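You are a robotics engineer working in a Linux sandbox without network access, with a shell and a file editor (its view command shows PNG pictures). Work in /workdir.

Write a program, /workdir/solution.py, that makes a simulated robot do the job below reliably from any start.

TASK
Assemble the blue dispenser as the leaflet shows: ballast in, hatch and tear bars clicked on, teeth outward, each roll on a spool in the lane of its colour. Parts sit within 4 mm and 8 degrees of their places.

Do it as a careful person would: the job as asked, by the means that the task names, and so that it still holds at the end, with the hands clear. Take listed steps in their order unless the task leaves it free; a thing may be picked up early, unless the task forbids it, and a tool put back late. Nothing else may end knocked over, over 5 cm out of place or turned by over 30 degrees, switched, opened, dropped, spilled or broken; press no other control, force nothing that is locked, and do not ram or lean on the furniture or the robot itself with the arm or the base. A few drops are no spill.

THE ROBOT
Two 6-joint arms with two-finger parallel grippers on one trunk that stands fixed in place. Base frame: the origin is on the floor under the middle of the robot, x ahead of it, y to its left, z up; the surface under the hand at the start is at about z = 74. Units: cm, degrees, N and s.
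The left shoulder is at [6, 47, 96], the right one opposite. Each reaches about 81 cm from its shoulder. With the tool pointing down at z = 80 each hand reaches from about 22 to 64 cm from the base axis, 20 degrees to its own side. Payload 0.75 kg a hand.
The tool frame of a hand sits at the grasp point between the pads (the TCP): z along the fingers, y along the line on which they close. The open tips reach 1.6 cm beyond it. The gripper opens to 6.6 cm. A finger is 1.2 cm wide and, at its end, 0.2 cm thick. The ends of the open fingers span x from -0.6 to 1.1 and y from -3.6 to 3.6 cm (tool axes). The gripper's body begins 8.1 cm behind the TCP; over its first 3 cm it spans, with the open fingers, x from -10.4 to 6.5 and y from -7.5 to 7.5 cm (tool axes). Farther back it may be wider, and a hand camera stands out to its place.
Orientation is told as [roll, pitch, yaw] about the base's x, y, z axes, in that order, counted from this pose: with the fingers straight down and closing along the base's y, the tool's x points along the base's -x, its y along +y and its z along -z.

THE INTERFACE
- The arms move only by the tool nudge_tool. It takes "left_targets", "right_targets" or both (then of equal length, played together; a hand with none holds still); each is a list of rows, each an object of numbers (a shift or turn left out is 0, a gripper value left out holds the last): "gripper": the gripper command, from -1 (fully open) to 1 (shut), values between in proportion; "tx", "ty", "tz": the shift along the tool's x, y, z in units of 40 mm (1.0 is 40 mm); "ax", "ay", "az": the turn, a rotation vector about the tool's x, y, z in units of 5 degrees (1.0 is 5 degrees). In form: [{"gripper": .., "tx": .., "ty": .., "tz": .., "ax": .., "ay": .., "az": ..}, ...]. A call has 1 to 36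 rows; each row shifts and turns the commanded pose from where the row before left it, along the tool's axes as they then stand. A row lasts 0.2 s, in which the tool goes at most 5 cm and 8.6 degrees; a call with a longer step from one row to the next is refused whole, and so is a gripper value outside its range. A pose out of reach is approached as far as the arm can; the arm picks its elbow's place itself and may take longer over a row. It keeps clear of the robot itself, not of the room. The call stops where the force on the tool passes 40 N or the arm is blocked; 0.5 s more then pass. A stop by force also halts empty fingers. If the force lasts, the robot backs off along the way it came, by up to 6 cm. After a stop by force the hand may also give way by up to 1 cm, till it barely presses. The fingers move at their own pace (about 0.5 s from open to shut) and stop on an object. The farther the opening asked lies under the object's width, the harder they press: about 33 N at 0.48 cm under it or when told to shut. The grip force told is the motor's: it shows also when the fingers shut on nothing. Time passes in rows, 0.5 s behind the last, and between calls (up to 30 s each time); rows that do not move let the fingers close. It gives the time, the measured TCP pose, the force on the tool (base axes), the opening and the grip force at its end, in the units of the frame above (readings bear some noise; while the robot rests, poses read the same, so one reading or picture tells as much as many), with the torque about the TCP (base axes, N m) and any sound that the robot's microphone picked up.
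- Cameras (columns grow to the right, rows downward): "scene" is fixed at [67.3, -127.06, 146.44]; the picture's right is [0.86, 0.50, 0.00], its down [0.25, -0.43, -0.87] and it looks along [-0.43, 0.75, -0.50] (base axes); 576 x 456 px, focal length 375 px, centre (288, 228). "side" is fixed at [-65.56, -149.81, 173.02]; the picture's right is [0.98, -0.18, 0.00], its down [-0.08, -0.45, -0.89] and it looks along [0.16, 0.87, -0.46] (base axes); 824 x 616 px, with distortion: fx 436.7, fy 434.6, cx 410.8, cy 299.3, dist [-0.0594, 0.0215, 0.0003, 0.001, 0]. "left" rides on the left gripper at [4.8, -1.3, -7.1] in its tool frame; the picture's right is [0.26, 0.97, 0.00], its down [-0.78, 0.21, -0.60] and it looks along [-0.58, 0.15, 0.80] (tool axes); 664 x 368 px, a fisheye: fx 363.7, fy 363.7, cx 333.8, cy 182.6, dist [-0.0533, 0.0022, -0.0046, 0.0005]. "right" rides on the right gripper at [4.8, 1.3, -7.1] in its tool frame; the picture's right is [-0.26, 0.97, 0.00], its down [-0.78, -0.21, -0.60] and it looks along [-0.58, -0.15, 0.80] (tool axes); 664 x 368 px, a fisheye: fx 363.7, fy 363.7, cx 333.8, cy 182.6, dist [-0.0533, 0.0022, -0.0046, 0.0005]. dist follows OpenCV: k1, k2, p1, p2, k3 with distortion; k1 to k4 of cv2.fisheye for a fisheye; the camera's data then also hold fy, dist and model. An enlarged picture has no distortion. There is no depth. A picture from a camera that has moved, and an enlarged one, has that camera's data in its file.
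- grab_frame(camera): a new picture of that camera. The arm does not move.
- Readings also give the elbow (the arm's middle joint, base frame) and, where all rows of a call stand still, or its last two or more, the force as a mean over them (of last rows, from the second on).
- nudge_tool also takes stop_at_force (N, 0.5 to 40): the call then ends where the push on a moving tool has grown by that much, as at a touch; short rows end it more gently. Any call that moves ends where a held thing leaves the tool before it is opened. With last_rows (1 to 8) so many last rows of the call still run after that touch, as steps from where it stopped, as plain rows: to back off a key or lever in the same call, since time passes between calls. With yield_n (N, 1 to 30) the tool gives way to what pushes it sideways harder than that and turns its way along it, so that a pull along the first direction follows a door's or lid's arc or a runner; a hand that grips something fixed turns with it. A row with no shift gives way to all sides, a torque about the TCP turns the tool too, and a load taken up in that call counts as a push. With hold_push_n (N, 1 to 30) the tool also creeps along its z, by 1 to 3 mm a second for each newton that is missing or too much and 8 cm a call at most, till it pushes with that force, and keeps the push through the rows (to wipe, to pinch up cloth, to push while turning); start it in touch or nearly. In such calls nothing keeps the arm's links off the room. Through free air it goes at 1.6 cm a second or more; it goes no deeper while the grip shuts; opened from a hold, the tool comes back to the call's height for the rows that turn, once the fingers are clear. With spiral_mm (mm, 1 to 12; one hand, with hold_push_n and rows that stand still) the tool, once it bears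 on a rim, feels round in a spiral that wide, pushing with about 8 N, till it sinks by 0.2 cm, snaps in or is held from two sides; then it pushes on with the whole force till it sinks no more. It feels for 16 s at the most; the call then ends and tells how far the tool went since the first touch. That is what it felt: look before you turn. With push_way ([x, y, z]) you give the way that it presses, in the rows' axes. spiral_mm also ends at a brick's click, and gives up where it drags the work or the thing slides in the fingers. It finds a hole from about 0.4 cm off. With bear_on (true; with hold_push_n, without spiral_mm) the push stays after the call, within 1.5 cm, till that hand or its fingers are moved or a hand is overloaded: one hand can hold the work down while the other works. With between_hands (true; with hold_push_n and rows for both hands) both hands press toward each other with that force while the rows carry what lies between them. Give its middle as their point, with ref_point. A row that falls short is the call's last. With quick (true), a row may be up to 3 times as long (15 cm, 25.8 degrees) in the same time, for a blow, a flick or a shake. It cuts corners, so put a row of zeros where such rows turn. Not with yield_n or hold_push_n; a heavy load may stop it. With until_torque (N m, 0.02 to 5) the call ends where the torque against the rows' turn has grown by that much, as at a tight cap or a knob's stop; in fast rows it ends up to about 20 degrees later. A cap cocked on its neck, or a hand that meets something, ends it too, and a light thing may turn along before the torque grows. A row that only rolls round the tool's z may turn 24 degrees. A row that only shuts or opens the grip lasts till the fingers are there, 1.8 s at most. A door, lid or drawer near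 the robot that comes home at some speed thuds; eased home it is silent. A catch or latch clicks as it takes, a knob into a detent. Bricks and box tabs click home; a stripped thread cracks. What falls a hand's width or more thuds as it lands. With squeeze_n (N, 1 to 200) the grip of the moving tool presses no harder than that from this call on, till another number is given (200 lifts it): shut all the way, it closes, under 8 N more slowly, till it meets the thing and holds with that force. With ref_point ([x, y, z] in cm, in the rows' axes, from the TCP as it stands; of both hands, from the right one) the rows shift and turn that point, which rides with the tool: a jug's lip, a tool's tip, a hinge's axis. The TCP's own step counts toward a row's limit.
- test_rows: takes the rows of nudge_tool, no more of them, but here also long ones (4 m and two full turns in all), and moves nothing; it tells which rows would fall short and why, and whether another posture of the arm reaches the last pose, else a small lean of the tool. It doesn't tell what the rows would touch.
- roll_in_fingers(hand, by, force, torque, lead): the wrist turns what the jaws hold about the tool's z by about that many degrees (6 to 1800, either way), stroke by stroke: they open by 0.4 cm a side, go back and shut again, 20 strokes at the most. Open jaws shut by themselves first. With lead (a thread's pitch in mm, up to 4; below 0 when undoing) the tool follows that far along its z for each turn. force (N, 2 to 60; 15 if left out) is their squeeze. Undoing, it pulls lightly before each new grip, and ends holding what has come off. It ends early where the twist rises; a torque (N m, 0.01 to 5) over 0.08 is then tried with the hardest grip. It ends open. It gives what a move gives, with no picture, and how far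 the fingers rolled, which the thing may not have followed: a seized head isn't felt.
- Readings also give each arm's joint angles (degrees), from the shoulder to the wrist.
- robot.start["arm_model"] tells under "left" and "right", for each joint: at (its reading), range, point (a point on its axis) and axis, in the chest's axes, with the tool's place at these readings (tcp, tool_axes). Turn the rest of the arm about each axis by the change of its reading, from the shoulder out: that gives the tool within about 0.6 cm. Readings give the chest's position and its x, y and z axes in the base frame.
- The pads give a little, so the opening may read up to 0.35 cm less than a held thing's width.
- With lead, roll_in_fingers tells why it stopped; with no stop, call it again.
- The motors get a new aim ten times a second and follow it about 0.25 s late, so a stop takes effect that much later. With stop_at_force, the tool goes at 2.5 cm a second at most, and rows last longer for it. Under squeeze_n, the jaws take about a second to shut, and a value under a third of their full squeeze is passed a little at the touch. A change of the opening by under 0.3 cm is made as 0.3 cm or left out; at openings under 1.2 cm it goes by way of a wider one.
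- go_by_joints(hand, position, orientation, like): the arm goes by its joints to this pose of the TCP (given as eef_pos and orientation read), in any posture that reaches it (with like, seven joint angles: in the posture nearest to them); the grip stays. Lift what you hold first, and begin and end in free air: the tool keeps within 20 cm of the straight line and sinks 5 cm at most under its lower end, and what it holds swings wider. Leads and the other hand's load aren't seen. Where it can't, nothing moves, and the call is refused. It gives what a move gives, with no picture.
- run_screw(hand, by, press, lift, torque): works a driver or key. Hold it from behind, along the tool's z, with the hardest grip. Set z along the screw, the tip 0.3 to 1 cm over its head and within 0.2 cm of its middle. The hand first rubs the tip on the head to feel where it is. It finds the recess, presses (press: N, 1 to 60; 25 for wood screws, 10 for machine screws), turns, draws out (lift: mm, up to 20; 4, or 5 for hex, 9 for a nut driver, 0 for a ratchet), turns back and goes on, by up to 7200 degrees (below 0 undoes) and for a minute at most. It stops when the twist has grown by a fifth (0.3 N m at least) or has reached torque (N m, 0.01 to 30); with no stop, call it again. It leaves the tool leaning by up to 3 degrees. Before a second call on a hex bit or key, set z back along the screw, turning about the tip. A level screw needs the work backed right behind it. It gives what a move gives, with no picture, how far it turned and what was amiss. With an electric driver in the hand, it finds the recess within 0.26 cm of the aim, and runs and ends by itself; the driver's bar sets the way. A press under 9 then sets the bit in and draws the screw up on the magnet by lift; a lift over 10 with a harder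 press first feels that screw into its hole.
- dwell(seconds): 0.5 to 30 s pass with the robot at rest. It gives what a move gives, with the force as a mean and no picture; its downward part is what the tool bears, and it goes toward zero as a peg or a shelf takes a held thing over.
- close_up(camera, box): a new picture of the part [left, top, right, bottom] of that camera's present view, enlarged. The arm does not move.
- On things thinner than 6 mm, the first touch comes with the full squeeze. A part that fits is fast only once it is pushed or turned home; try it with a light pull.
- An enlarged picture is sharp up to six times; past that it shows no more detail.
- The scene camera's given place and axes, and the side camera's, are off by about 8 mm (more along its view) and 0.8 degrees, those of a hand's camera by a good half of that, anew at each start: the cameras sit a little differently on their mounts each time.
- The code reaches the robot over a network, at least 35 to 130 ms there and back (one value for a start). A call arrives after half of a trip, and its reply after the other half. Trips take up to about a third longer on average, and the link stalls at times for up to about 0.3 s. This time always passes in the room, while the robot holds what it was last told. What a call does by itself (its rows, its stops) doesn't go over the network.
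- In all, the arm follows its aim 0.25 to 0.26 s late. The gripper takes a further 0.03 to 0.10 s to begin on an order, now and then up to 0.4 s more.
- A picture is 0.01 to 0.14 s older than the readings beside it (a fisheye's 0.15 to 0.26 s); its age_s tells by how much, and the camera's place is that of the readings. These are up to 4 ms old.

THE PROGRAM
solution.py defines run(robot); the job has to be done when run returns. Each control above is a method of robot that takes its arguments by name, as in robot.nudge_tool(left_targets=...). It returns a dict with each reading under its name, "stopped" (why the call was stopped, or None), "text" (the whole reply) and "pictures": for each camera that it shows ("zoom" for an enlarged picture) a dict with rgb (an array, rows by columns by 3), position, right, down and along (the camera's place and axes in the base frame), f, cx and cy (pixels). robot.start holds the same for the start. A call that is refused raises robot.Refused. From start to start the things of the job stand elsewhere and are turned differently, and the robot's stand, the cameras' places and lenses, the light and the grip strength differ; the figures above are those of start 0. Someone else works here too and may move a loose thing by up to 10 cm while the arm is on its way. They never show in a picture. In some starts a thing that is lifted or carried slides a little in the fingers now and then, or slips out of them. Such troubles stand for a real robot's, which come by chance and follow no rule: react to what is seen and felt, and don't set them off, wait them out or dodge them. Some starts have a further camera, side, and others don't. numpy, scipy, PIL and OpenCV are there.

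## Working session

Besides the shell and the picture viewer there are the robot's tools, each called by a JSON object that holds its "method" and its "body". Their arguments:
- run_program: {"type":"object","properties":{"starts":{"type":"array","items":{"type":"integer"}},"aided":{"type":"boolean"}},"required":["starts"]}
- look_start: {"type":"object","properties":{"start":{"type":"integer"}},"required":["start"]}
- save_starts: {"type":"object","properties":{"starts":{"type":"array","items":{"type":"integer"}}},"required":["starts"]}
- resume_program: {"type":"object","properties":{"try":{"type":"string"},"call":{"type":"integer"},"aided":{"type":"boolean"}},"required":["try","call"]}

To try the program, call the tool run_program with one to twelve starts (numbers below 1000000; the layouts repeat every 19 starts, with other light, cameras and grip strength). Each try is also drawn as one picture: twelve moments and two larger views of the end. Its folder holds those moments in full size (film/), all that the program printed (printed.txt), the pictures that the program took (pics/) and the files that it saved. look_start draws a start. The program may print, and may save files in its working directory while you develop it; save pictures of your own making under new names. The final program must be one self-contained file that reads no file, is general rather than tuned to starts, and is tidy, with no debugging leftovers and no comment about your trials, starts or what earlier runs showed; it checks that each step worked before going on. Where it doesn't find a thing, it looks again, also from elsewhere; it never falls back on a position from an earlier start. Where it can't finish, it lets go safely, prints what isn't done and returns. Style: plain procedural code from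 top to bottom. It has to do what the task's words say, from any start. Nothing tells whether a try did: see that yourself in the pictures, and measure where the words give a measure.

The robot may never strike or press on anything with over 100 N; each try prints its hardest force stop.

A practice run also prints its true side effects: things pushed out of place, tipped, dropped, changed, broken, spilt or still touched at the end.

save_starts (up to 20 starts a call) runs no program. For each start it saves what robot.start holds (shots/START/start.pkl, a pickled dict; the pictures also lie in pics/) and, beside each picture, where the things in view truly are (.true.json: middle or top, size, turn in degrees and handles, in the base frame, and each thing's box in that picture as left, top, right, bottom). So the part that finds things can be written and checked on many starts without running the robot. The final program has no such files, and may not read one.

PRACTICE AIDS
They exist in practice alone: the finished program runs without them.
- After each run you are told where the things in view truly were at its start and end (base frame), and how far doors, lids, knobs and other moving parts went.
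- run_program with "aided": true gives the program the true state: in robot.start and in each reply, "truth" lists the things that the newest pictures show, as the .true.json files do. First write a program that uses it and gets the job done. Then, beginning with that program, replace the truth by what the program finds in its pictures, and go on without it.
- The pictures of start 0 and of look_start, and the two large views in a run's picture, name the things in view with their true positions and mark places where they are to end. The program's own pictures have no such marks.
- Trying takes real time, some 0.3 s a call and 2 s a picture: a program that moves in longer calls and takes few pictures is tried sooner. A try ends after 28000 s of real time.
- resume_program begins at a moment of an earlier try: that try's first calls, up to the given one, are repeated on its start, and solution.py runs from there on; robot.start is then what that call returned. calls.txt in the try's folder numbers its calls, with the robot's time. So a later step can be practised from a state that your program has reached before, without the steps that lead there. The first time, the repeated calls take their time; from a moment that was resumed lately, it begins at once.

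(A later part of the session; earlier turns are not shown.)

View /workdir/v/a.png

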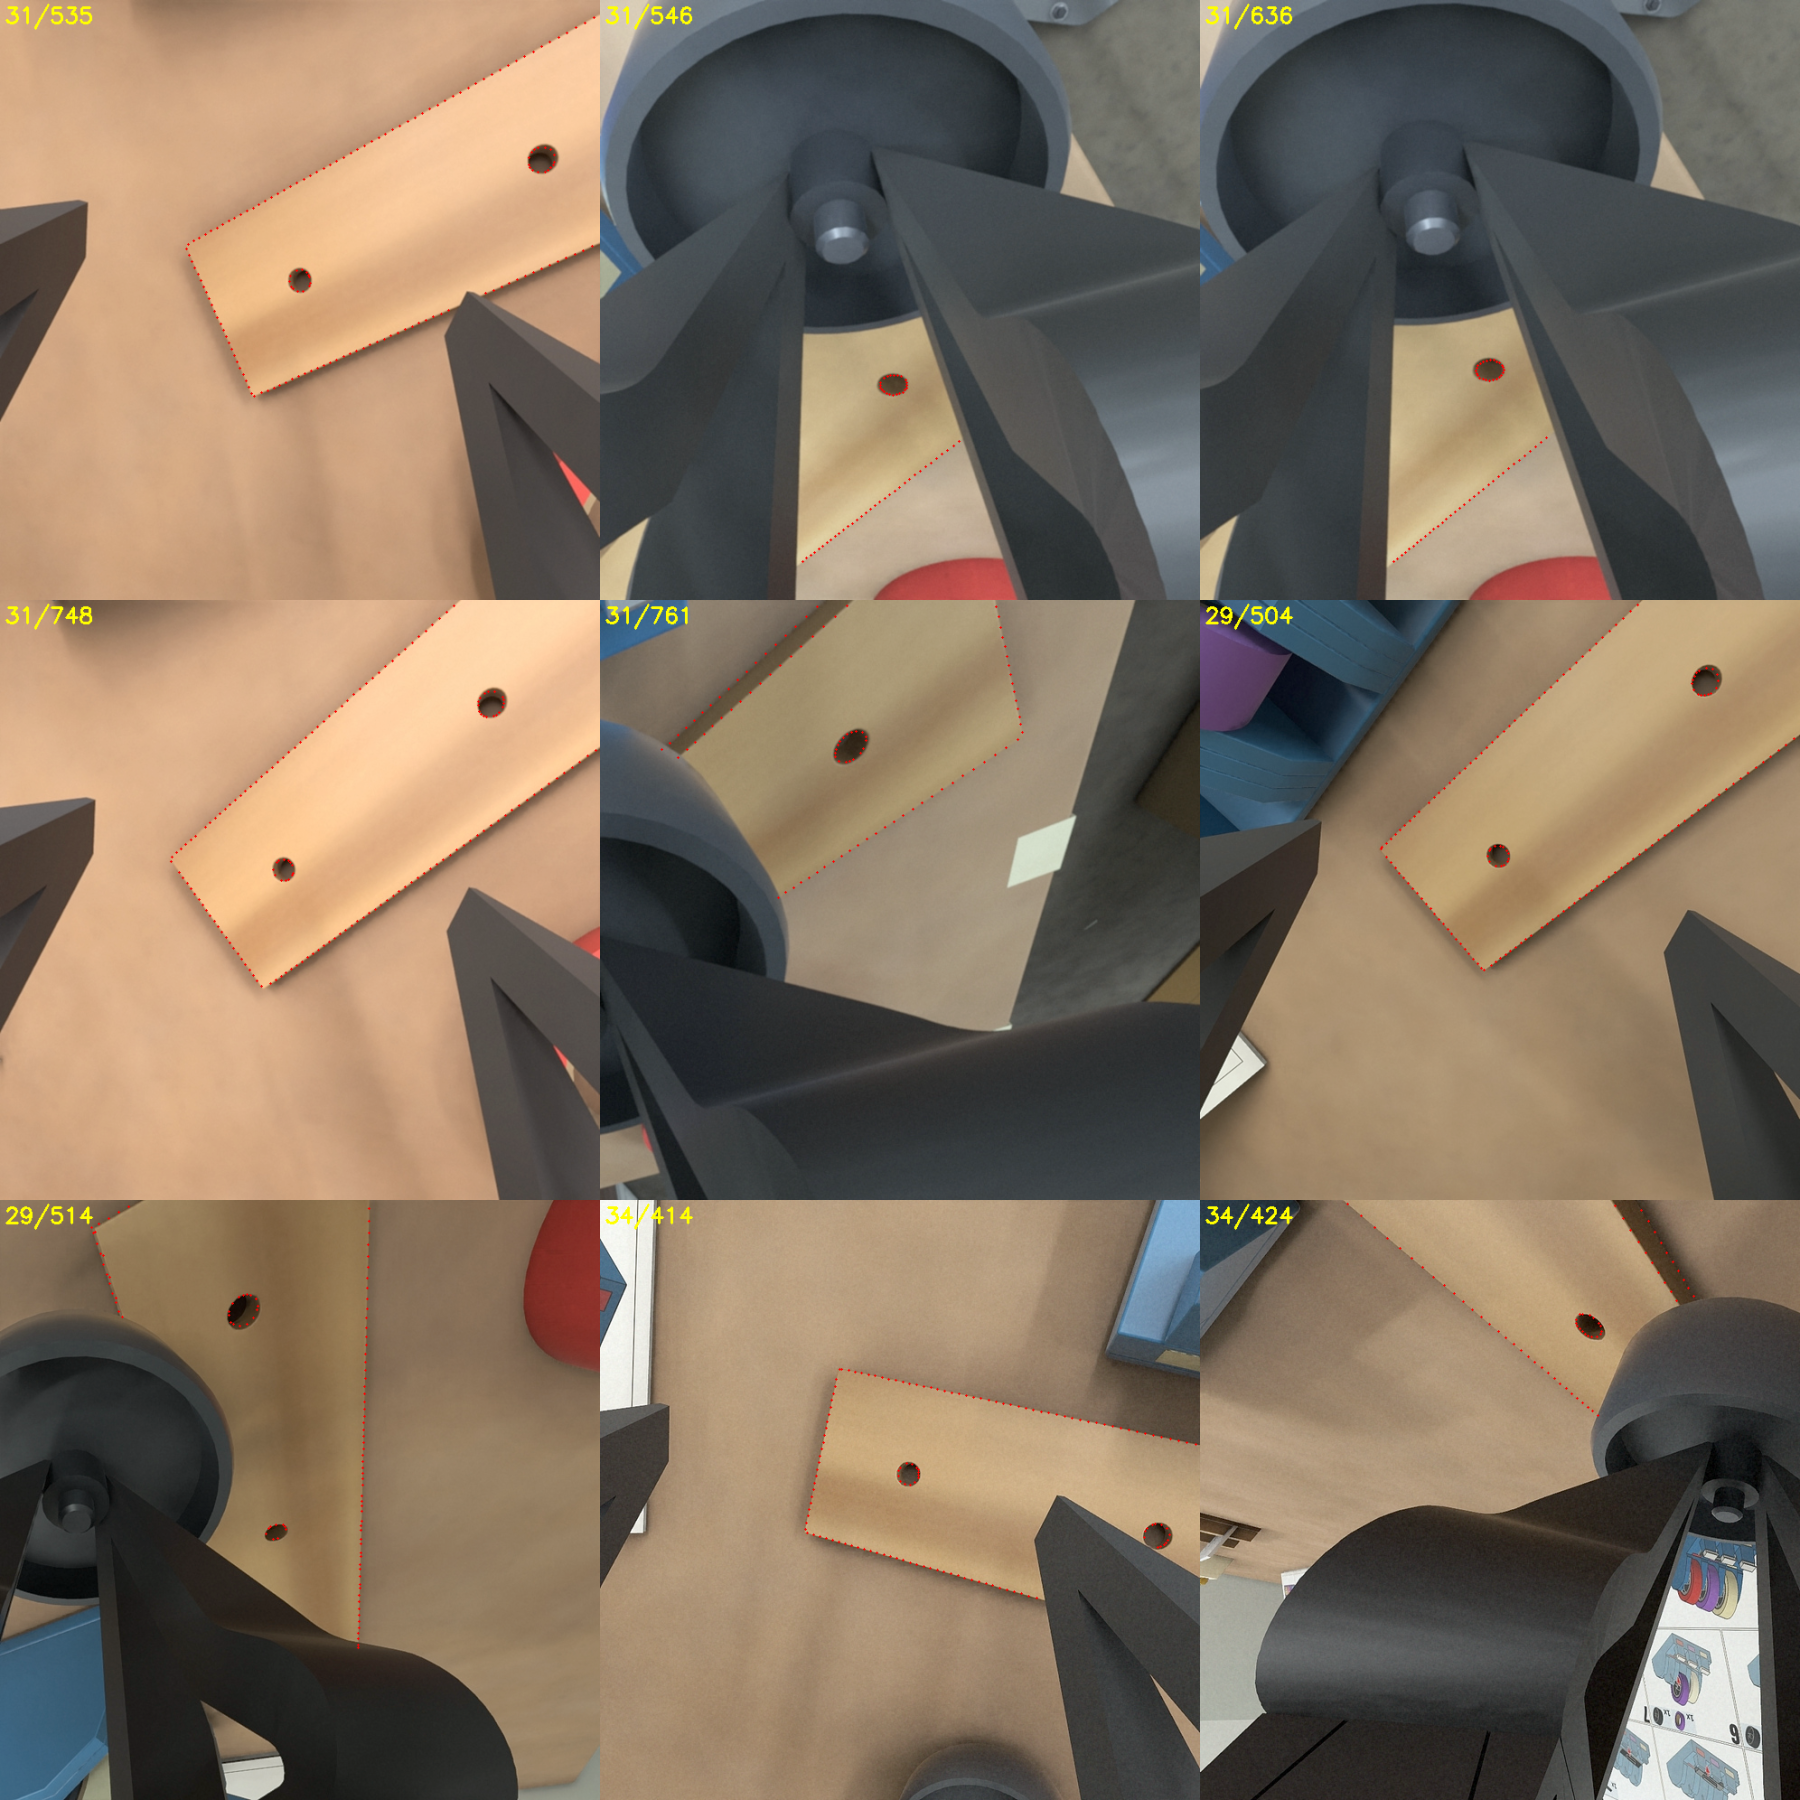

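```bash
cd /workdir && cat build.sh && wc -l src/*.py && cat x.py && cat dev.py && cat src/a_core.py
```

```text
#!/bin/bash
# build.sh files... : sources + dev harness + experiment
cd /workdir; cat src/[a-z]_*.py "$@" > solution.py; python3 chk.py
   313 src/a_core.py
   341 src/b_edges.py
   167 src/c_room.py
   178 src/d_calib.py
   102 src/e_look.py
   273 src/f_survey.py
   268 src/g_plan.py
   313 src/h_handle.py
   231 src/i_job.py
  2186 total
BODIES = [[48.7, 1.8, 48.2, 18.8], [52.6, -4.6, 49.1, 13.2], [50.1, -2.2, 55.2, 15.0], [47.0, -9.1, 46.8, 7.7], [50.7, -0.3, 53.4, 16.1], [52.4, -20.2, 46.9, -3.3], [56.8, -13.8, 48.0, 6.6], [53.1, 4.9, 41.9, 20.3], [38.7, -7.8, 44.7, 9.0], [42.9, -0.1, 38.9, 15.1], [53.5, 0.6, 42.9, 19.2], [42.4, -6.0, 48.5, 10.0], [49.9, -14.9, 47.9, 5.0], [47.5, -0.7, 51.7, 16.7], [52.4, 7.1, 47.8, 25.2], [42.1, -10.0, 49.2, 6.3], [42.3, -4.4, 47.6, 11.1], [44.4, -8.2, 44.3, 14.2], [41.9, 2.3, 46.4, 19.5]]
STOP_AT_RECOVER = 6
WRONG = {10: ('ballast', 0, (6, -4)), 12: ('bar', 3, (-5, -5)), 13: ('reel', 7, (2, -7)), 15: ('survey', 0, (5, -4))}
def falsify(kind):
    b = known('body')[0]
    STATE.setdefault('layout', int(norm(np.array(BODIES)[:, :2] - b['T'][:2, 3], axis=1).argmin()))
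    w = WRONG.get(STATE['layout'])
    if w and not STATE.get('falsified') and w[:2] == (kind, sum('seat' in t for t in STATE['things'])):
        STATE['falsified'] = True; move(b, pose((*w[2], 0)) @ b['T']); say('FALSIFIED')
_line_up = line_up
def line_up(thing, *a): falsify(thing['kind']); return _line_up(thing, *a)
_take_stock = take_stock
def take_stock(): falsify('survey'); return _take_stock()
traced('find_body', False, lambda r: brief(r) + ' ' + (str(np.array(gap(r, known('body')[0]['T']))) if r is not None and known('body') else ''))

# ================= development harness
import pickle, time, traceback
np.set_printoptions(precision=2, suppress=True, linewidth=200)
LOG = []; SPENT = {}; T0 = time.time(); TAG = ['']
class Spy:
    def __init__(s, robot): s.r = robot; s.start = robot.start; s.Refused = robot.Refused; s.n = 0; s.reply = robot.start
    def __getattr__(s, name):
        def call(**kw):
            t0 = time.time(); r = getattr(s.r, name)(**kw); s.n += 1; SPENT[name] = SPENT.get(name, 0) + np.array([1, time.time() - t0])
            if name not in ('grab_frame', 'close_up'):
                s.reply = r
                LOG.append(dict(kind=name, n=s.n, kw=kw, r={k: v for k, v in r.items() if k != 'pictures'}, arm={h: dict(command=np.copy(ARM[h]['command']), side=np.copy(ARM[h]['side']), q=backward(h, read_pose(r, h))) for h in HANDS}))
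                extra = [l for l in r['text'].split('\n') if not l.startswith(('clock', 'left_', 'right_', 'chest', 'left joints', 'right joints', 'stops so far'))]
                if extra or r['stopped']: say('   >>', r['stopped'] or '', ' | '.join(extra)[:300])
            if r.get('truth'): STATE['truth'] = r['truth']
            return r
        return call
LINES = []
def say(*a): LINES.append('%4d ' % STATE['robot'].n + ' '.join(str(x) for x in a))
_prepared = prepared
def prepared(hand, picture):
    p = _prepared(hand, picture)
    q = {k: v for k, v in p.items() if k not in ('smooth', 'maps', 'rgb')}
    q['png'] = cv2.imencode('.jpg', p['rgb'], [cv2.IMWRITE_JPEG_QUALITY, 97, cv2.IMWRITE_JPEG_SAMPLING_FACTOR, cv2.IMWRITE_JPEG_SAMPLING_FACTOR_444])[1]
    LOG.append(dict(kind='pic', n=STATE['robot'].n, pic=q, tool=tool(hand), tag=TAG[-1], truth=STATE.get('truth'), opening=ARM[hand]['opening'], other=tool(OTHER[hand]),
                    things=[(t['kind'], where(t), t.get('hand')) for t in STATE['things']]))
    return p
def savelog():
    pickle.dump(LOG, open('log.pkl', 'wb')); open('trace.txt', 'w').write('\n'.join(LINES) + '\n')
def checkpoint():
    pickle.dump((ARM, {k: v for k, v in STATE.items() if k not in ('robot', 'reply')}, STATE['robot'].n), open('cp_%04d.pkl' % STATE['robot'].n, 'wb'))
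    say('CHECKPOINT')
_refine = refine
def refine(kind, T0, picture, spread, frame=None):
    q, T = _refine(kind, T0, picture, spread, frame)
    if picture.get('model') != 'fisheye' and TAG[-1].split(' ')[0] not in ('recover',):
        e = next(e for e in LOG[::-1] if e['kind'] == 'pic'); e.setdefault('fits', []).append((kind, T)); e.setdefault('priors', []).append((kind, T0, q))
        F = pose(T0[:3, 3]) if frame is None else frame
        if not TAG[-1].startswith('inspect'): say('     fit %-7s q=%.2f' % (kind, q), to_six(inv(F) @ T @ inv(T0) @ F))
    return q, T
def brief(x):
    if isinstance(x, dict) and 'kind' in x: return x['kind']
    if isinstance(x, dict) and 'G' in x: return 'w%.1f/t%.0f%s' % (x['width'], np.degrees(np.arccos(min(1, abs(x['G'][2, 2])))), '!' * x['rough'])
    if isinstance(x, np.ndarray) and x.shape == (4, 4): return str(x[:3, 3].round(1))
    if isinstance(x, tuple): return '(' + ' '.join(brief(y) for y in x) + ')'
    if isinstance(x, (float, np.floating)): return '%.2f' % x
    if isinstance(x, (str, int, bool, np.bool_, np.integer)) or x is None: return str(x)
    return '.'
def traced(name, before=True, after=None):
    f = globals()[name]
    def g(*a, **k):
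        if before: say(name, *map(brief, a)); TAG.append(name + ' ' + ' '.join(brief(x) for x in a[:1] if isinstance(x, dict)))
        n = STATE['robot'].n
        try: r = f(*a, **k)
        except Trouble as t: say('  !!', name, t); raise
        finally:
            if before: TAG.pop()
        if after: say('    ', name, after(r, *a), '(%d calls)' % (STATE['robot'].n - n))
        return r
    globals()[name] = g
for name in ('take', 'put_down', 'pass_over', 'line_up', 'peek', 'poke', 'push_home', 'let_go', 'confirm', 'slip_on', 'stand_spool', 'enter_lane', 'find_body', 'learn_arms', 'take_survey', 'recover', 'in_the_way', 'set_aside', 'move_away', 'press_home', 'over_spool'): traced(name)
traced('settle', False, lambda r, *a: '%.2f' % r)
traced('seize', False, lambda r, t, h, *a: '%.2f' % ARM[h]['opening'])
PLACE = [np.eye(4)]
def _seat(r, thing, base, seat): PLACE[:] = r, r @ inv(seat), seat; return rel(thing)
def _peek(r, thing, base, seat, h): PLACE[:] = r, r @ inv(seat), seat; return rel(thing)
traced('peek', False, _peek)
def rel(thing):
    B = (PLACE[0] if thing['kind'] == 'roll' else known('body')[0]['T'])[:3, :3]; return '%s ang %.1f' % (B.T @ (where(thing) - PLACE[0])[:3, 3], miss(thing, PLACE[0])[2])
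traced('see_seat', False, _seat)
traced('misfit', False, lambda r, *a: '%.2f' % r)
traced('press', False, lambda r, h, f, n: '%g/%d %s F %s' % (f, n, rel(ARM[h]['holds']) if ARM[h]['holds'] else '', STATE['robot'].reply[h + '_contact_force']))
def spy_look(h):
    t = ARM[h]['holds']
    if not globals().get('CLICK_PICS') or t['kind'] != 'bar': return ''
    b = known('body')[0]; P = close_view(h, np.vstack([outline(t), where(t)[:3, 3] + box(-4, 4, -4, 4, -1, 1)]))
    q1, T = _refine('bar', where(t), among_others(P, t), 2 * IN_HAND, tool(h) @ pose(TIP)); q2, B = _refine('body', PLACE[1], among_others(P, b), ON_TOP)
    LOG[-1].update(fits=[('bar', T), ('body', B)], priors=[('bar', T, q1), ('body', B, q2)]); six = to_six(inv(B @ PLACE[2]) @ T)
    return 'SEEN %s slid %s q %.2f %.2f' % (six, to_six(inv(where(t)) @ T)[1:4], q1, q2)
_bear = bear_down
def bear_down(h, f):
    if f == 20: say('   before', spy_look(h))
    _bear(h, f); F = STATE['robot'].reply[h + '_contact_force']; say('    bear_down', f, rel(ARM[h]['holds']) if ARM[h]['holds'] else '', 'F', F, spy_look(h) if f == 20 or f > 20 and not STATE['snapped'] else '')
traced('wiggle', False, lambda r, h, f: rel(ARM[h]['holds']))
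traced('dip', False, lambda r, t, p, h, *_: '%.2f: %s' % (h, rel(t)))
traced('take_stock', False, lambda r, *a: ' '.join('%s[%.0f,%.0f]' % (t['kind'], *where(t)[:2, 3]) for t in STATE['things']))
traced('inspect', True, lambda r, *a: '%s %s -> %s' % (a[0], a[1], [(t['kind'], to_six(t['T']).round(1), t.get('fallen')) for t in STATE['things'][-1:] if t['kind'] == a[0]]))
traced('plan', False, lambda r, *a: brief(r))
_grip = grip
def grip(hand, opening, **k):
    kind = TAG[-1].split(' ')[-1]
    if opening or kind not in ('roll', 'reel') or not globals().get('SQUASH_PICS'): return _grip(hand, opening, **k)
    t = min(known(kind), key=lambda t: norm(where(t)[:3, 3] - tool(hand)[:3, 3])); TAG.append('squash ' + TAG[-1])
    close_view(hand, outline(t)); r = _grip(hand, opening, **k); close_view(hand, outline(t)); TAG.pop()
    return r
_attempt = attempt
def attempt(step, arguments):
    checkpoint(); say('=====', step.__name__, 'real %.0f clock %s' % (time.time() - T0, STATE['robot'].reply['clock'])); return _attempt(step, arguments)
_recover = recover
def recover():
    checkpoint()
    if globals().get('STOP_AT_RECOVER', 99) <= STATE.setdefault('recovers', 0): raise RuntimeError('too many recoveries')
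    STATE['recovers'] += 1
    return _recover()
def restore(robot):
    import base64, zlib
    arm, state, n = pickle.loads(zlib.decompress(base64.b64decode(CP)))
    ARM.update(arm); STATE.update(snapped=False, tabletop=np.zeros(GRID, bool)); STATE.update(state); STATE['robot'] = Spy(robot); STATE['robot'].n = n; take_readings(robot.start)
_run = run
def run(robot):
    try:
        if 'CP' in globals():
            restore(robot)
            if 'experiment' in globals(): return experiment()
            if len(STATE['things']) == 1: take_stock()
            for _ in range(globals().get('COUNT', 8)):
                if steps_left(): attempt(*steps_left()[0][1:])
        else: _run(Spy(robot))
    except Exception:
        tb = traceback.format_exc(); say(tb); print(*[l for l in tb.split('\n') if 'File' in l][-2:], tb.split('\n')[-2])
    finally:
        say('END real %.0f cpu %.0f' % (time.time() - T0, time.process_time()), SPENT); savelog(); print('seated', sum('seat' in t for t in STATE['things']), 'calls', STATE['robot'].n, 'real %.0f' % (time.time() - T0))
"""Assembles the three-lane tape dispenser with two arms and their hand cameras. Units: cm, degrees, N."""
import itertools

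import cv2
import numpy as np
from scipy import ndimage
from scipy.optimize import least_squares
from scipy.spatial import ConvexHull, cKDTree
from scipy.spatial.transform import Rotation

TABLE = 74.0
HANDS = ("right", "left")
OTHER = {"right": "left", "left": "right"}
DOWN = np.diag([-1.0, 1.0, -1.0])   # tool axes with the fingers straight down
OPEN = 6.6
TIP = np.array([0.33, 0.0, 1.5])    # middle between the fingertips, in the tool frame

STATE = {}                          # the robot, its last reply, the things found
ARM = {}                            # for each hand: calibration, joints, command, load


class Trouble(Exception):
    """A step that did not work."""


# ---------------------------------------------------------------- poses

inv = np.linalg.inv
norm = np.linalg.norm


def pose(place=(0, 0, 0), axes=np.eye(3)):
    T = np.zeros(np.broadcast_shapes(np.shape(place)[:-1], np.shape(axes)[:-2]) + (4, 4))
    T[..., :3, :3], T[..., :3, 3], T[..., 3, 3] = axes, place, 1
    return T


def turn(axis, degrees):
    c, s = np.cos(np.radians(degrees)), np.sin(np.radians(degrees))
    if axis == "x":
        return np.array([[1, 0, 0], [0, c, -s], [0, s, c]])
    if axis == "y":
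        return np.array([[c, 0, s], [0, 1, 0], [-s, 0, c]])
    return np.array([[c, -s, 0], [s, c, 0], [0, 0, 1]])


def apply(T, points):
    """Points, moved by one pose or by each of many."""
    return np.asarray(points, float) @ np.swapaxes(T[..., :3, :3], -1, -2) + (T[:, None, :3, 3] if T.ndim > 2 else T[:3, 3])


def from_six(six):
    return pose(six[..., :3], Rotation.from_rotvec(np.radians(six[..., 3:])).as_matrix())


def to_six(T):
    return np.r_[T[:3, 3], Rotation.from_matrix(T[:3, :3]).as_rotvec(degrees=True)]


def lifted(T, height):
    return pose((0, 0, height)) @ T


def turned(T, degrees):
    """The pose turned about the upright line through its own origin."""
    return pose(T[:3, 3], turn("z", degrees) @ T[:3, :3])


def heading(vector):
    return np.degrees(np.arctan2(vector[1], vector[0]))


def tipped(T):
    """How far a pose is from upright."""
    return np.degrees(np.arccos(np.clip(T[2, 2], -1, 1)))


def flat(x, y, yaw, z=TABLE):
    return pose((x, y, z), turn("z", yaw))


def slid(old, new):
    """The pose old, shifted and turned as far towards new as it can go without rising or tilting."""
    return pose(np.r_[new[:2, 3], old[2, 3]], turn("z", to_six(new @ inv(old))[5]) @ old[:3, :3])


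def gap(A, B):
    """Distance and angle between two poses."""
    six = to_six(inv(A) @ B)
    return norm(six[:3]), norm(six[3:])


def unlike(items, poses, distance, angle):
    """The items whose poses differ by that distance or angle from those of all items kept before them."""
    kept = []
    for item, T in zip(items, poses):
        if all(np.any(np.array(gap(T, other)) > (distance, angle)) for _, other in kept):
            kept.append((item, T))
    return [item for item, _ in kept]


def straight(A, B, step=1.0):
    six = to_six(inv(A) @ B)
    count = max(1, int(np.ceil(max(norm(six[:3]) / step, norm(six[3:]) / (2 * step)))))
    return [A @ from_six(six * i / count) for i in range(1, count + 1)]


# ---------------------------------------------------------------- the arms' kinematics

SHOULDER = {"left": np.array([6.0, 47.0, 96.0]), "right": np.array([6.0, -47.0, 96.0])}
AXES = "zyyzyz"
LINKS = np.array([[0, 0, 0], [5.955, 0, 30], [0, 0, 30], [0, 0, 0], [0, 0, 19.97], [0, 0, 0]])
LINK_MASS = np.array([0, 0.79, 0.32, 0.41, 0.115, 0.55])
LINK_MIDDLE = np.array([[0, 0, 0], [2, 0, 20], [0, 0, 10.5], [0, 0, -5], [0, 0, 4.7], [-1, 0, -8]])
JOINT_MIN = np.array([-100, -60, 24, -150, 12, -170])
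JOINT_MAX = np.array([100, 70, 165, 150, 121, 170])


def forward(hand, q):
    """Tool pose, the joints' places and axes, and the gravity torque on each joint."""
    R, p = np.eye(3), SHOULDER[hand]
    axes, places, middles = [], [], []
    for axis, angle, link, middle in zip(AXES, q, LINKS, LINK_MIDDLE):
        axes.append(R[:, "xyz".index(axis)])
        places.append(p)
        R = R @ turn(axis, angle)
        middles.append(p + R @ middle)
        p = p + R @ link
    axes, places = np.array(axes), np.array(places)
    mass = np.cumsum(LINK_MASS[::-1])[::-1, None]
    lever = np.cumsum((np.array(middles) * LINK_MASS[:, None])[::-1], axis=0)[::-1] - places * mass
    return pose(p, R), places, axes, 0.0981 * (axes[:, 1] * lever[:, 0] - axes[:, 0] * lever[:, 1])


def backward(hand, T):
    """Joint angles for one tool pose or many; not numbers beyond the arm's length."""
    x, y, z = np.moveaxis(T[..., :3, 3] - LINKS[4, 2] * T[..., :3, 2] - SHOULDER[hand], -1, 0)
    out, upper, fore = np.hypot(x, y), norm(LINKS[1]), LINKS[2, 2]
    cosine = (out ** 2 + z ** 2 - upper ** 2 - fore ** 2) / (2 * upper * fore)
    bend, crank = np.arccos(np.where(np.abs(cosine) < 1, cosine, np.nan)), np.arctan2(LINKS[1, 0], LINKS[1, 2])
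    swing, pitch = np.arctan2(y, x), np.arctan2(out, z) - np.arctan2(fore * np.sin(bend), upper + fore * cosine) + bend
    ahead, left, up = np.moveaxis(T[..., :3, :3], (-2, -1), (0, 1))
    radial, across = np.cos(swing) * ahead + np.sin(swing) * left, np.cos(swing) * left - np.sin(swing) * ahead
    under, along = np.cos(pitch) * radial - np.sin(pitch) * up, np.sin(pitch) * radial + np.cos(pitch) * up
    wrist = np.arctan2(across[2], under[2]), np.arccos(np.clip(along[2], -1, 1)), np.arctan2(along[1], -along[0])
    return np.degrees(np.stack([swing, pitch - bend - crank, bend + crank, *wrist], axis=-1))


def true_pose(hand, q, calibration=None):
    """Where the fingers are at these joint readings."""
    offset, flex, flange = ARM[hand]["calibration"] if calibration is None else calibration
    return forward(hand, q + offset + flex * forward(hand, q)[3])[0] @ from_six(flange)


def joints_for(hand, T):
    """The joint readings that bring the fingers to T."""
    offset, flex, flange = ARM[hand]["calibration"]
    q = backward(hand, T @ inv(from_six(flange))) - offset
    q = q - flex * forward(hand, q)[3]
    if not np.all((q > JOINT_MIN) & (q < JOINT_MAX)):
        raise Trouble("a pose is out of the %s arm's reach" % hand)
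    return q


def strain(hand, T):
    """How awkward each of these tool poses is for the arm; infinite out of reach."""
    q = backward(hand, T) - ARM[hand]["calibration"][0]
    beyond = np.maximum((-80, -40, 55, 0, 36, -110) - q, q - (80, 50, 140, 0, 106, 110)).clip(0)
    cost = np.sum((beyond / (10, 10, 14, 90, 11, 40)) ** 2, axis=-1)
    return np.where(np.all((q > JOINT_MIN + 4) & (q < JOINT_MAX - 4), axis=-1), cost, np.inf)


def tool(hand):
    return true_pose(hand, ARM[hand]["q"])


def read_pose(reply, hand):
    axes = Rotation.from_euler("xyz", reply[hand + "_orientation"], degrees=True).as_matrix() @ DOWN
    return pose(reply[hand + "_eef_pos"], axes)


def take_readings(reply):
    heard = reply.get("text", "").partition("heard:")[2].partition("\n")[0]
    if "snap" in heard or "pop" in heard:
        STATE["snapped"] = heard.rfind("snap") > heard.rfind("pop")
    for hand in HANDS:
        q = backward(hand, read_pose(reply, hand))
        if not np.isnan(q).any():
            ARM[hand]["q"] = q
        ARM[hand]["opening"] = reply[hand + "_opening"]


def where(thing):
    return tool(thing["hand"]) @ thing["in_hand"] if thing.get("hand") else thing["T"]


def forget(thing):
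    STATE["things"] = [other for other in STATE["things"] if other is not thing]
    STATE["lost at"] = where(thing)[:2, 3]


def nudge(hand, rows, **options):
    """One call of nudge_tool, after which the hands must still hold what they held; tells why it stopped."""
    reply = STATE["robot"].nudge_tool(**{hand + "_targets": rows}, **options)
    take_readings(reply)
    if reply["stopped"] or "hold_push_n" in options:
        ARM[hand]["command"], ARM[hand]["side"] = ARM[hand]["q"] + SAG, np.zeros(6)
    for arm in ARM.values():
        thing = arm["holds"]
        if thing and arm["opening"] < thing["width"] - 0.5:
            arm["holds"] = None
            forget(thing)
            raise Trouble("the %s slipped out of the fingers" % thing["kind"])
    return reply["stopped"]


# ---------------------------------------------------------------- motion against the joints' friction

SLACK = np.array([0.33, 2.4, 0.75, 0.5, 0.8, 0.5])        # dead band of each joint
SAG = np.array([0.0, -0.6, 0.28, 0.0, -0.2, -0.05])       # middle of that band
STICK = np.array([0.06, 0.04, 0.1, 0.2, 0.12, 0.3])       # steps too small to be worth a joint's jump
BACK = np.array([0.8, 3.2, 1.4, 1.2, 1.6, 1.2])           # enough to get each joint moving the other way
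STIFFNESS = np.array([34, 94, 280, 18, 14, 10])           # N m per radian


def send(hand, commands, opening=None, **options):
    """Plays commanded joint angles as rows of nudge_tool; returns why it stopped, or None."""
    arm = ARM[hand]
    rows, T = [], forward(hand, arm["command"])[0]
    for command in commands:
        for target in straight(T, forward(hand, command)[0], 4.2):
            six = to_six(inv(T) @ target) / [4, 4, 4, 5, 5, 5]
            rows.append(dict(zip(("tx", "ty", "tz", "ax", "ay", "az"), six.tolist())))
            T = target
    if opening is not None:
        rows[0]["gripper"] = float(np.clip(1 - opening / 3.3, -1, 1))
    arm["command"] = commands[-1]
    for first in range(0, len(rows), 35):
        stopped = nudge(hand, rows[first:first + 35] + [{}], **options)
        if stopped:
            return stopped
    return None


def follow(hand, path, opening=None, **options):
    """Moves through joint readings, crossing each joint's dead band where it turns back."""
    arm = ARM[hand]
    reached, lag, side = arm["q"].copy(), arm["command"] - arm["q"], arm["side"].copy()
    commands = []
    for q in path:
        moves = np.abs(q - reached) > STICK
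        new_side = np.where(moves, np.sign(q - reached), side)
        lag = lag + (new_side - side) * SLACK / 2
        reached, side = np.where(moves, q, reached), new_side
        commands.append(reached + lag)
    arm["side"] = side
    return send(hand, commands, opening, **options)


def settle(hand, T, within=0.06, tries=10, point=TIP, way=(0, 0, -1)):
    """Backs off and comes in again along way until a point of the tool is that near; returns its miss."""
    arm = ARM[hand]
    goal, behind = joints_for(hand, T), joints_for(hand, pose(-0.5 * np.array(way)) @ T)
    side = np.where((np.abs(goal - behind) > 0.05) | (arm["side"] == 0), np.copysign(1, goal - behind), arm["side"])
    for attempt in range(tries + 1):
        miss = apply(T, point) - apply(tool(hand), point)
        across = norm(miss - way * np.array(miss @ way))
        left = max(across, abs(miss @ way) / 2.5, gap(tool(hand), T)[1] / 12)
        if left < within * (1 + attempt / tries) or attempt == tries:
            return left
        aim = arm["command"] + (side - arm["side"]) * SLACK / 2 + (goal - arm["q"]) * (1 if attempt < 2 else 0.55)
        arm["side"] = side
        if send(hand, [aim - side * BACK * share for share in (1, 1, 0.5, 0.25, 0)]):
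            return left


def slide(hand, T, opening=None, step=1.0, **options):
    """Moves the fingers along a straight line."""
    return follow(hand, [joints_for(hand, P) for P in straight(tool(hand), T, step)], opening, **options)


def joint_line(hand, a, b, step=3.0):
    distance, angle = gap(forward(hand, a)[0], forward(hand, b)[0])
    count = 1 + int(max(distance / step, angle / (2 * step), np.abs(b - a).max() / (2 * step)))
    return [a + (b - a) * i / count for i in range(1, count + 1)]


def grip(hand, opening, **options):
    send(hand, [ARM[hand]["command"]] * 4, opening, **options)
    return ARM[hand]["opening"]


def wiggle(hand, radius):
    """Circles the hand's aim twice on the level, as far out as radius, and back to the middle."""
    T = forward(hand, ARM[hand]["command"])[0]
    shifts = [turn("z", 45 * i) @ (radius * min(1, i / 5, (18 - i) / 3), 0, 0) for i in range(1, 19)]
    send(hand, backward(hand, pose(shifts) @ T))


def press(hand, force, rows):
    """Lets the hand sink straight down until it bears with that force."""
    here, below = (forward(hand, joints_for(hand, lifted(tool(hand), height)))[0] for height in (0, -0.3))
    way = (inv(here) @ below)[:3, 3]
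    nudge(hand, [{}] * rows, hold_push_n=force, push_way=(way / norm(way)).tolist())


def bear_down(hand, force):
    """Presses on what the fingers already touch, aiming aside so that the soft joints push straight down."""
    T, places, axes, _ = forward(hand, ARM[hand]["q"] + ARM[hand]["calibration"][0])
    levers = np.cross(axes, apply(T, TIP) - places)
    way = -levers.T @ (levers[:, 2] / STIFFNESS)
    way /= norm(way)
    nudge(hand, [{}] * 12, hold_push_n=float(np.clip(-force * way[2], 1, 30)), push_way=(way @ T[:3, :3]).tolist())
```

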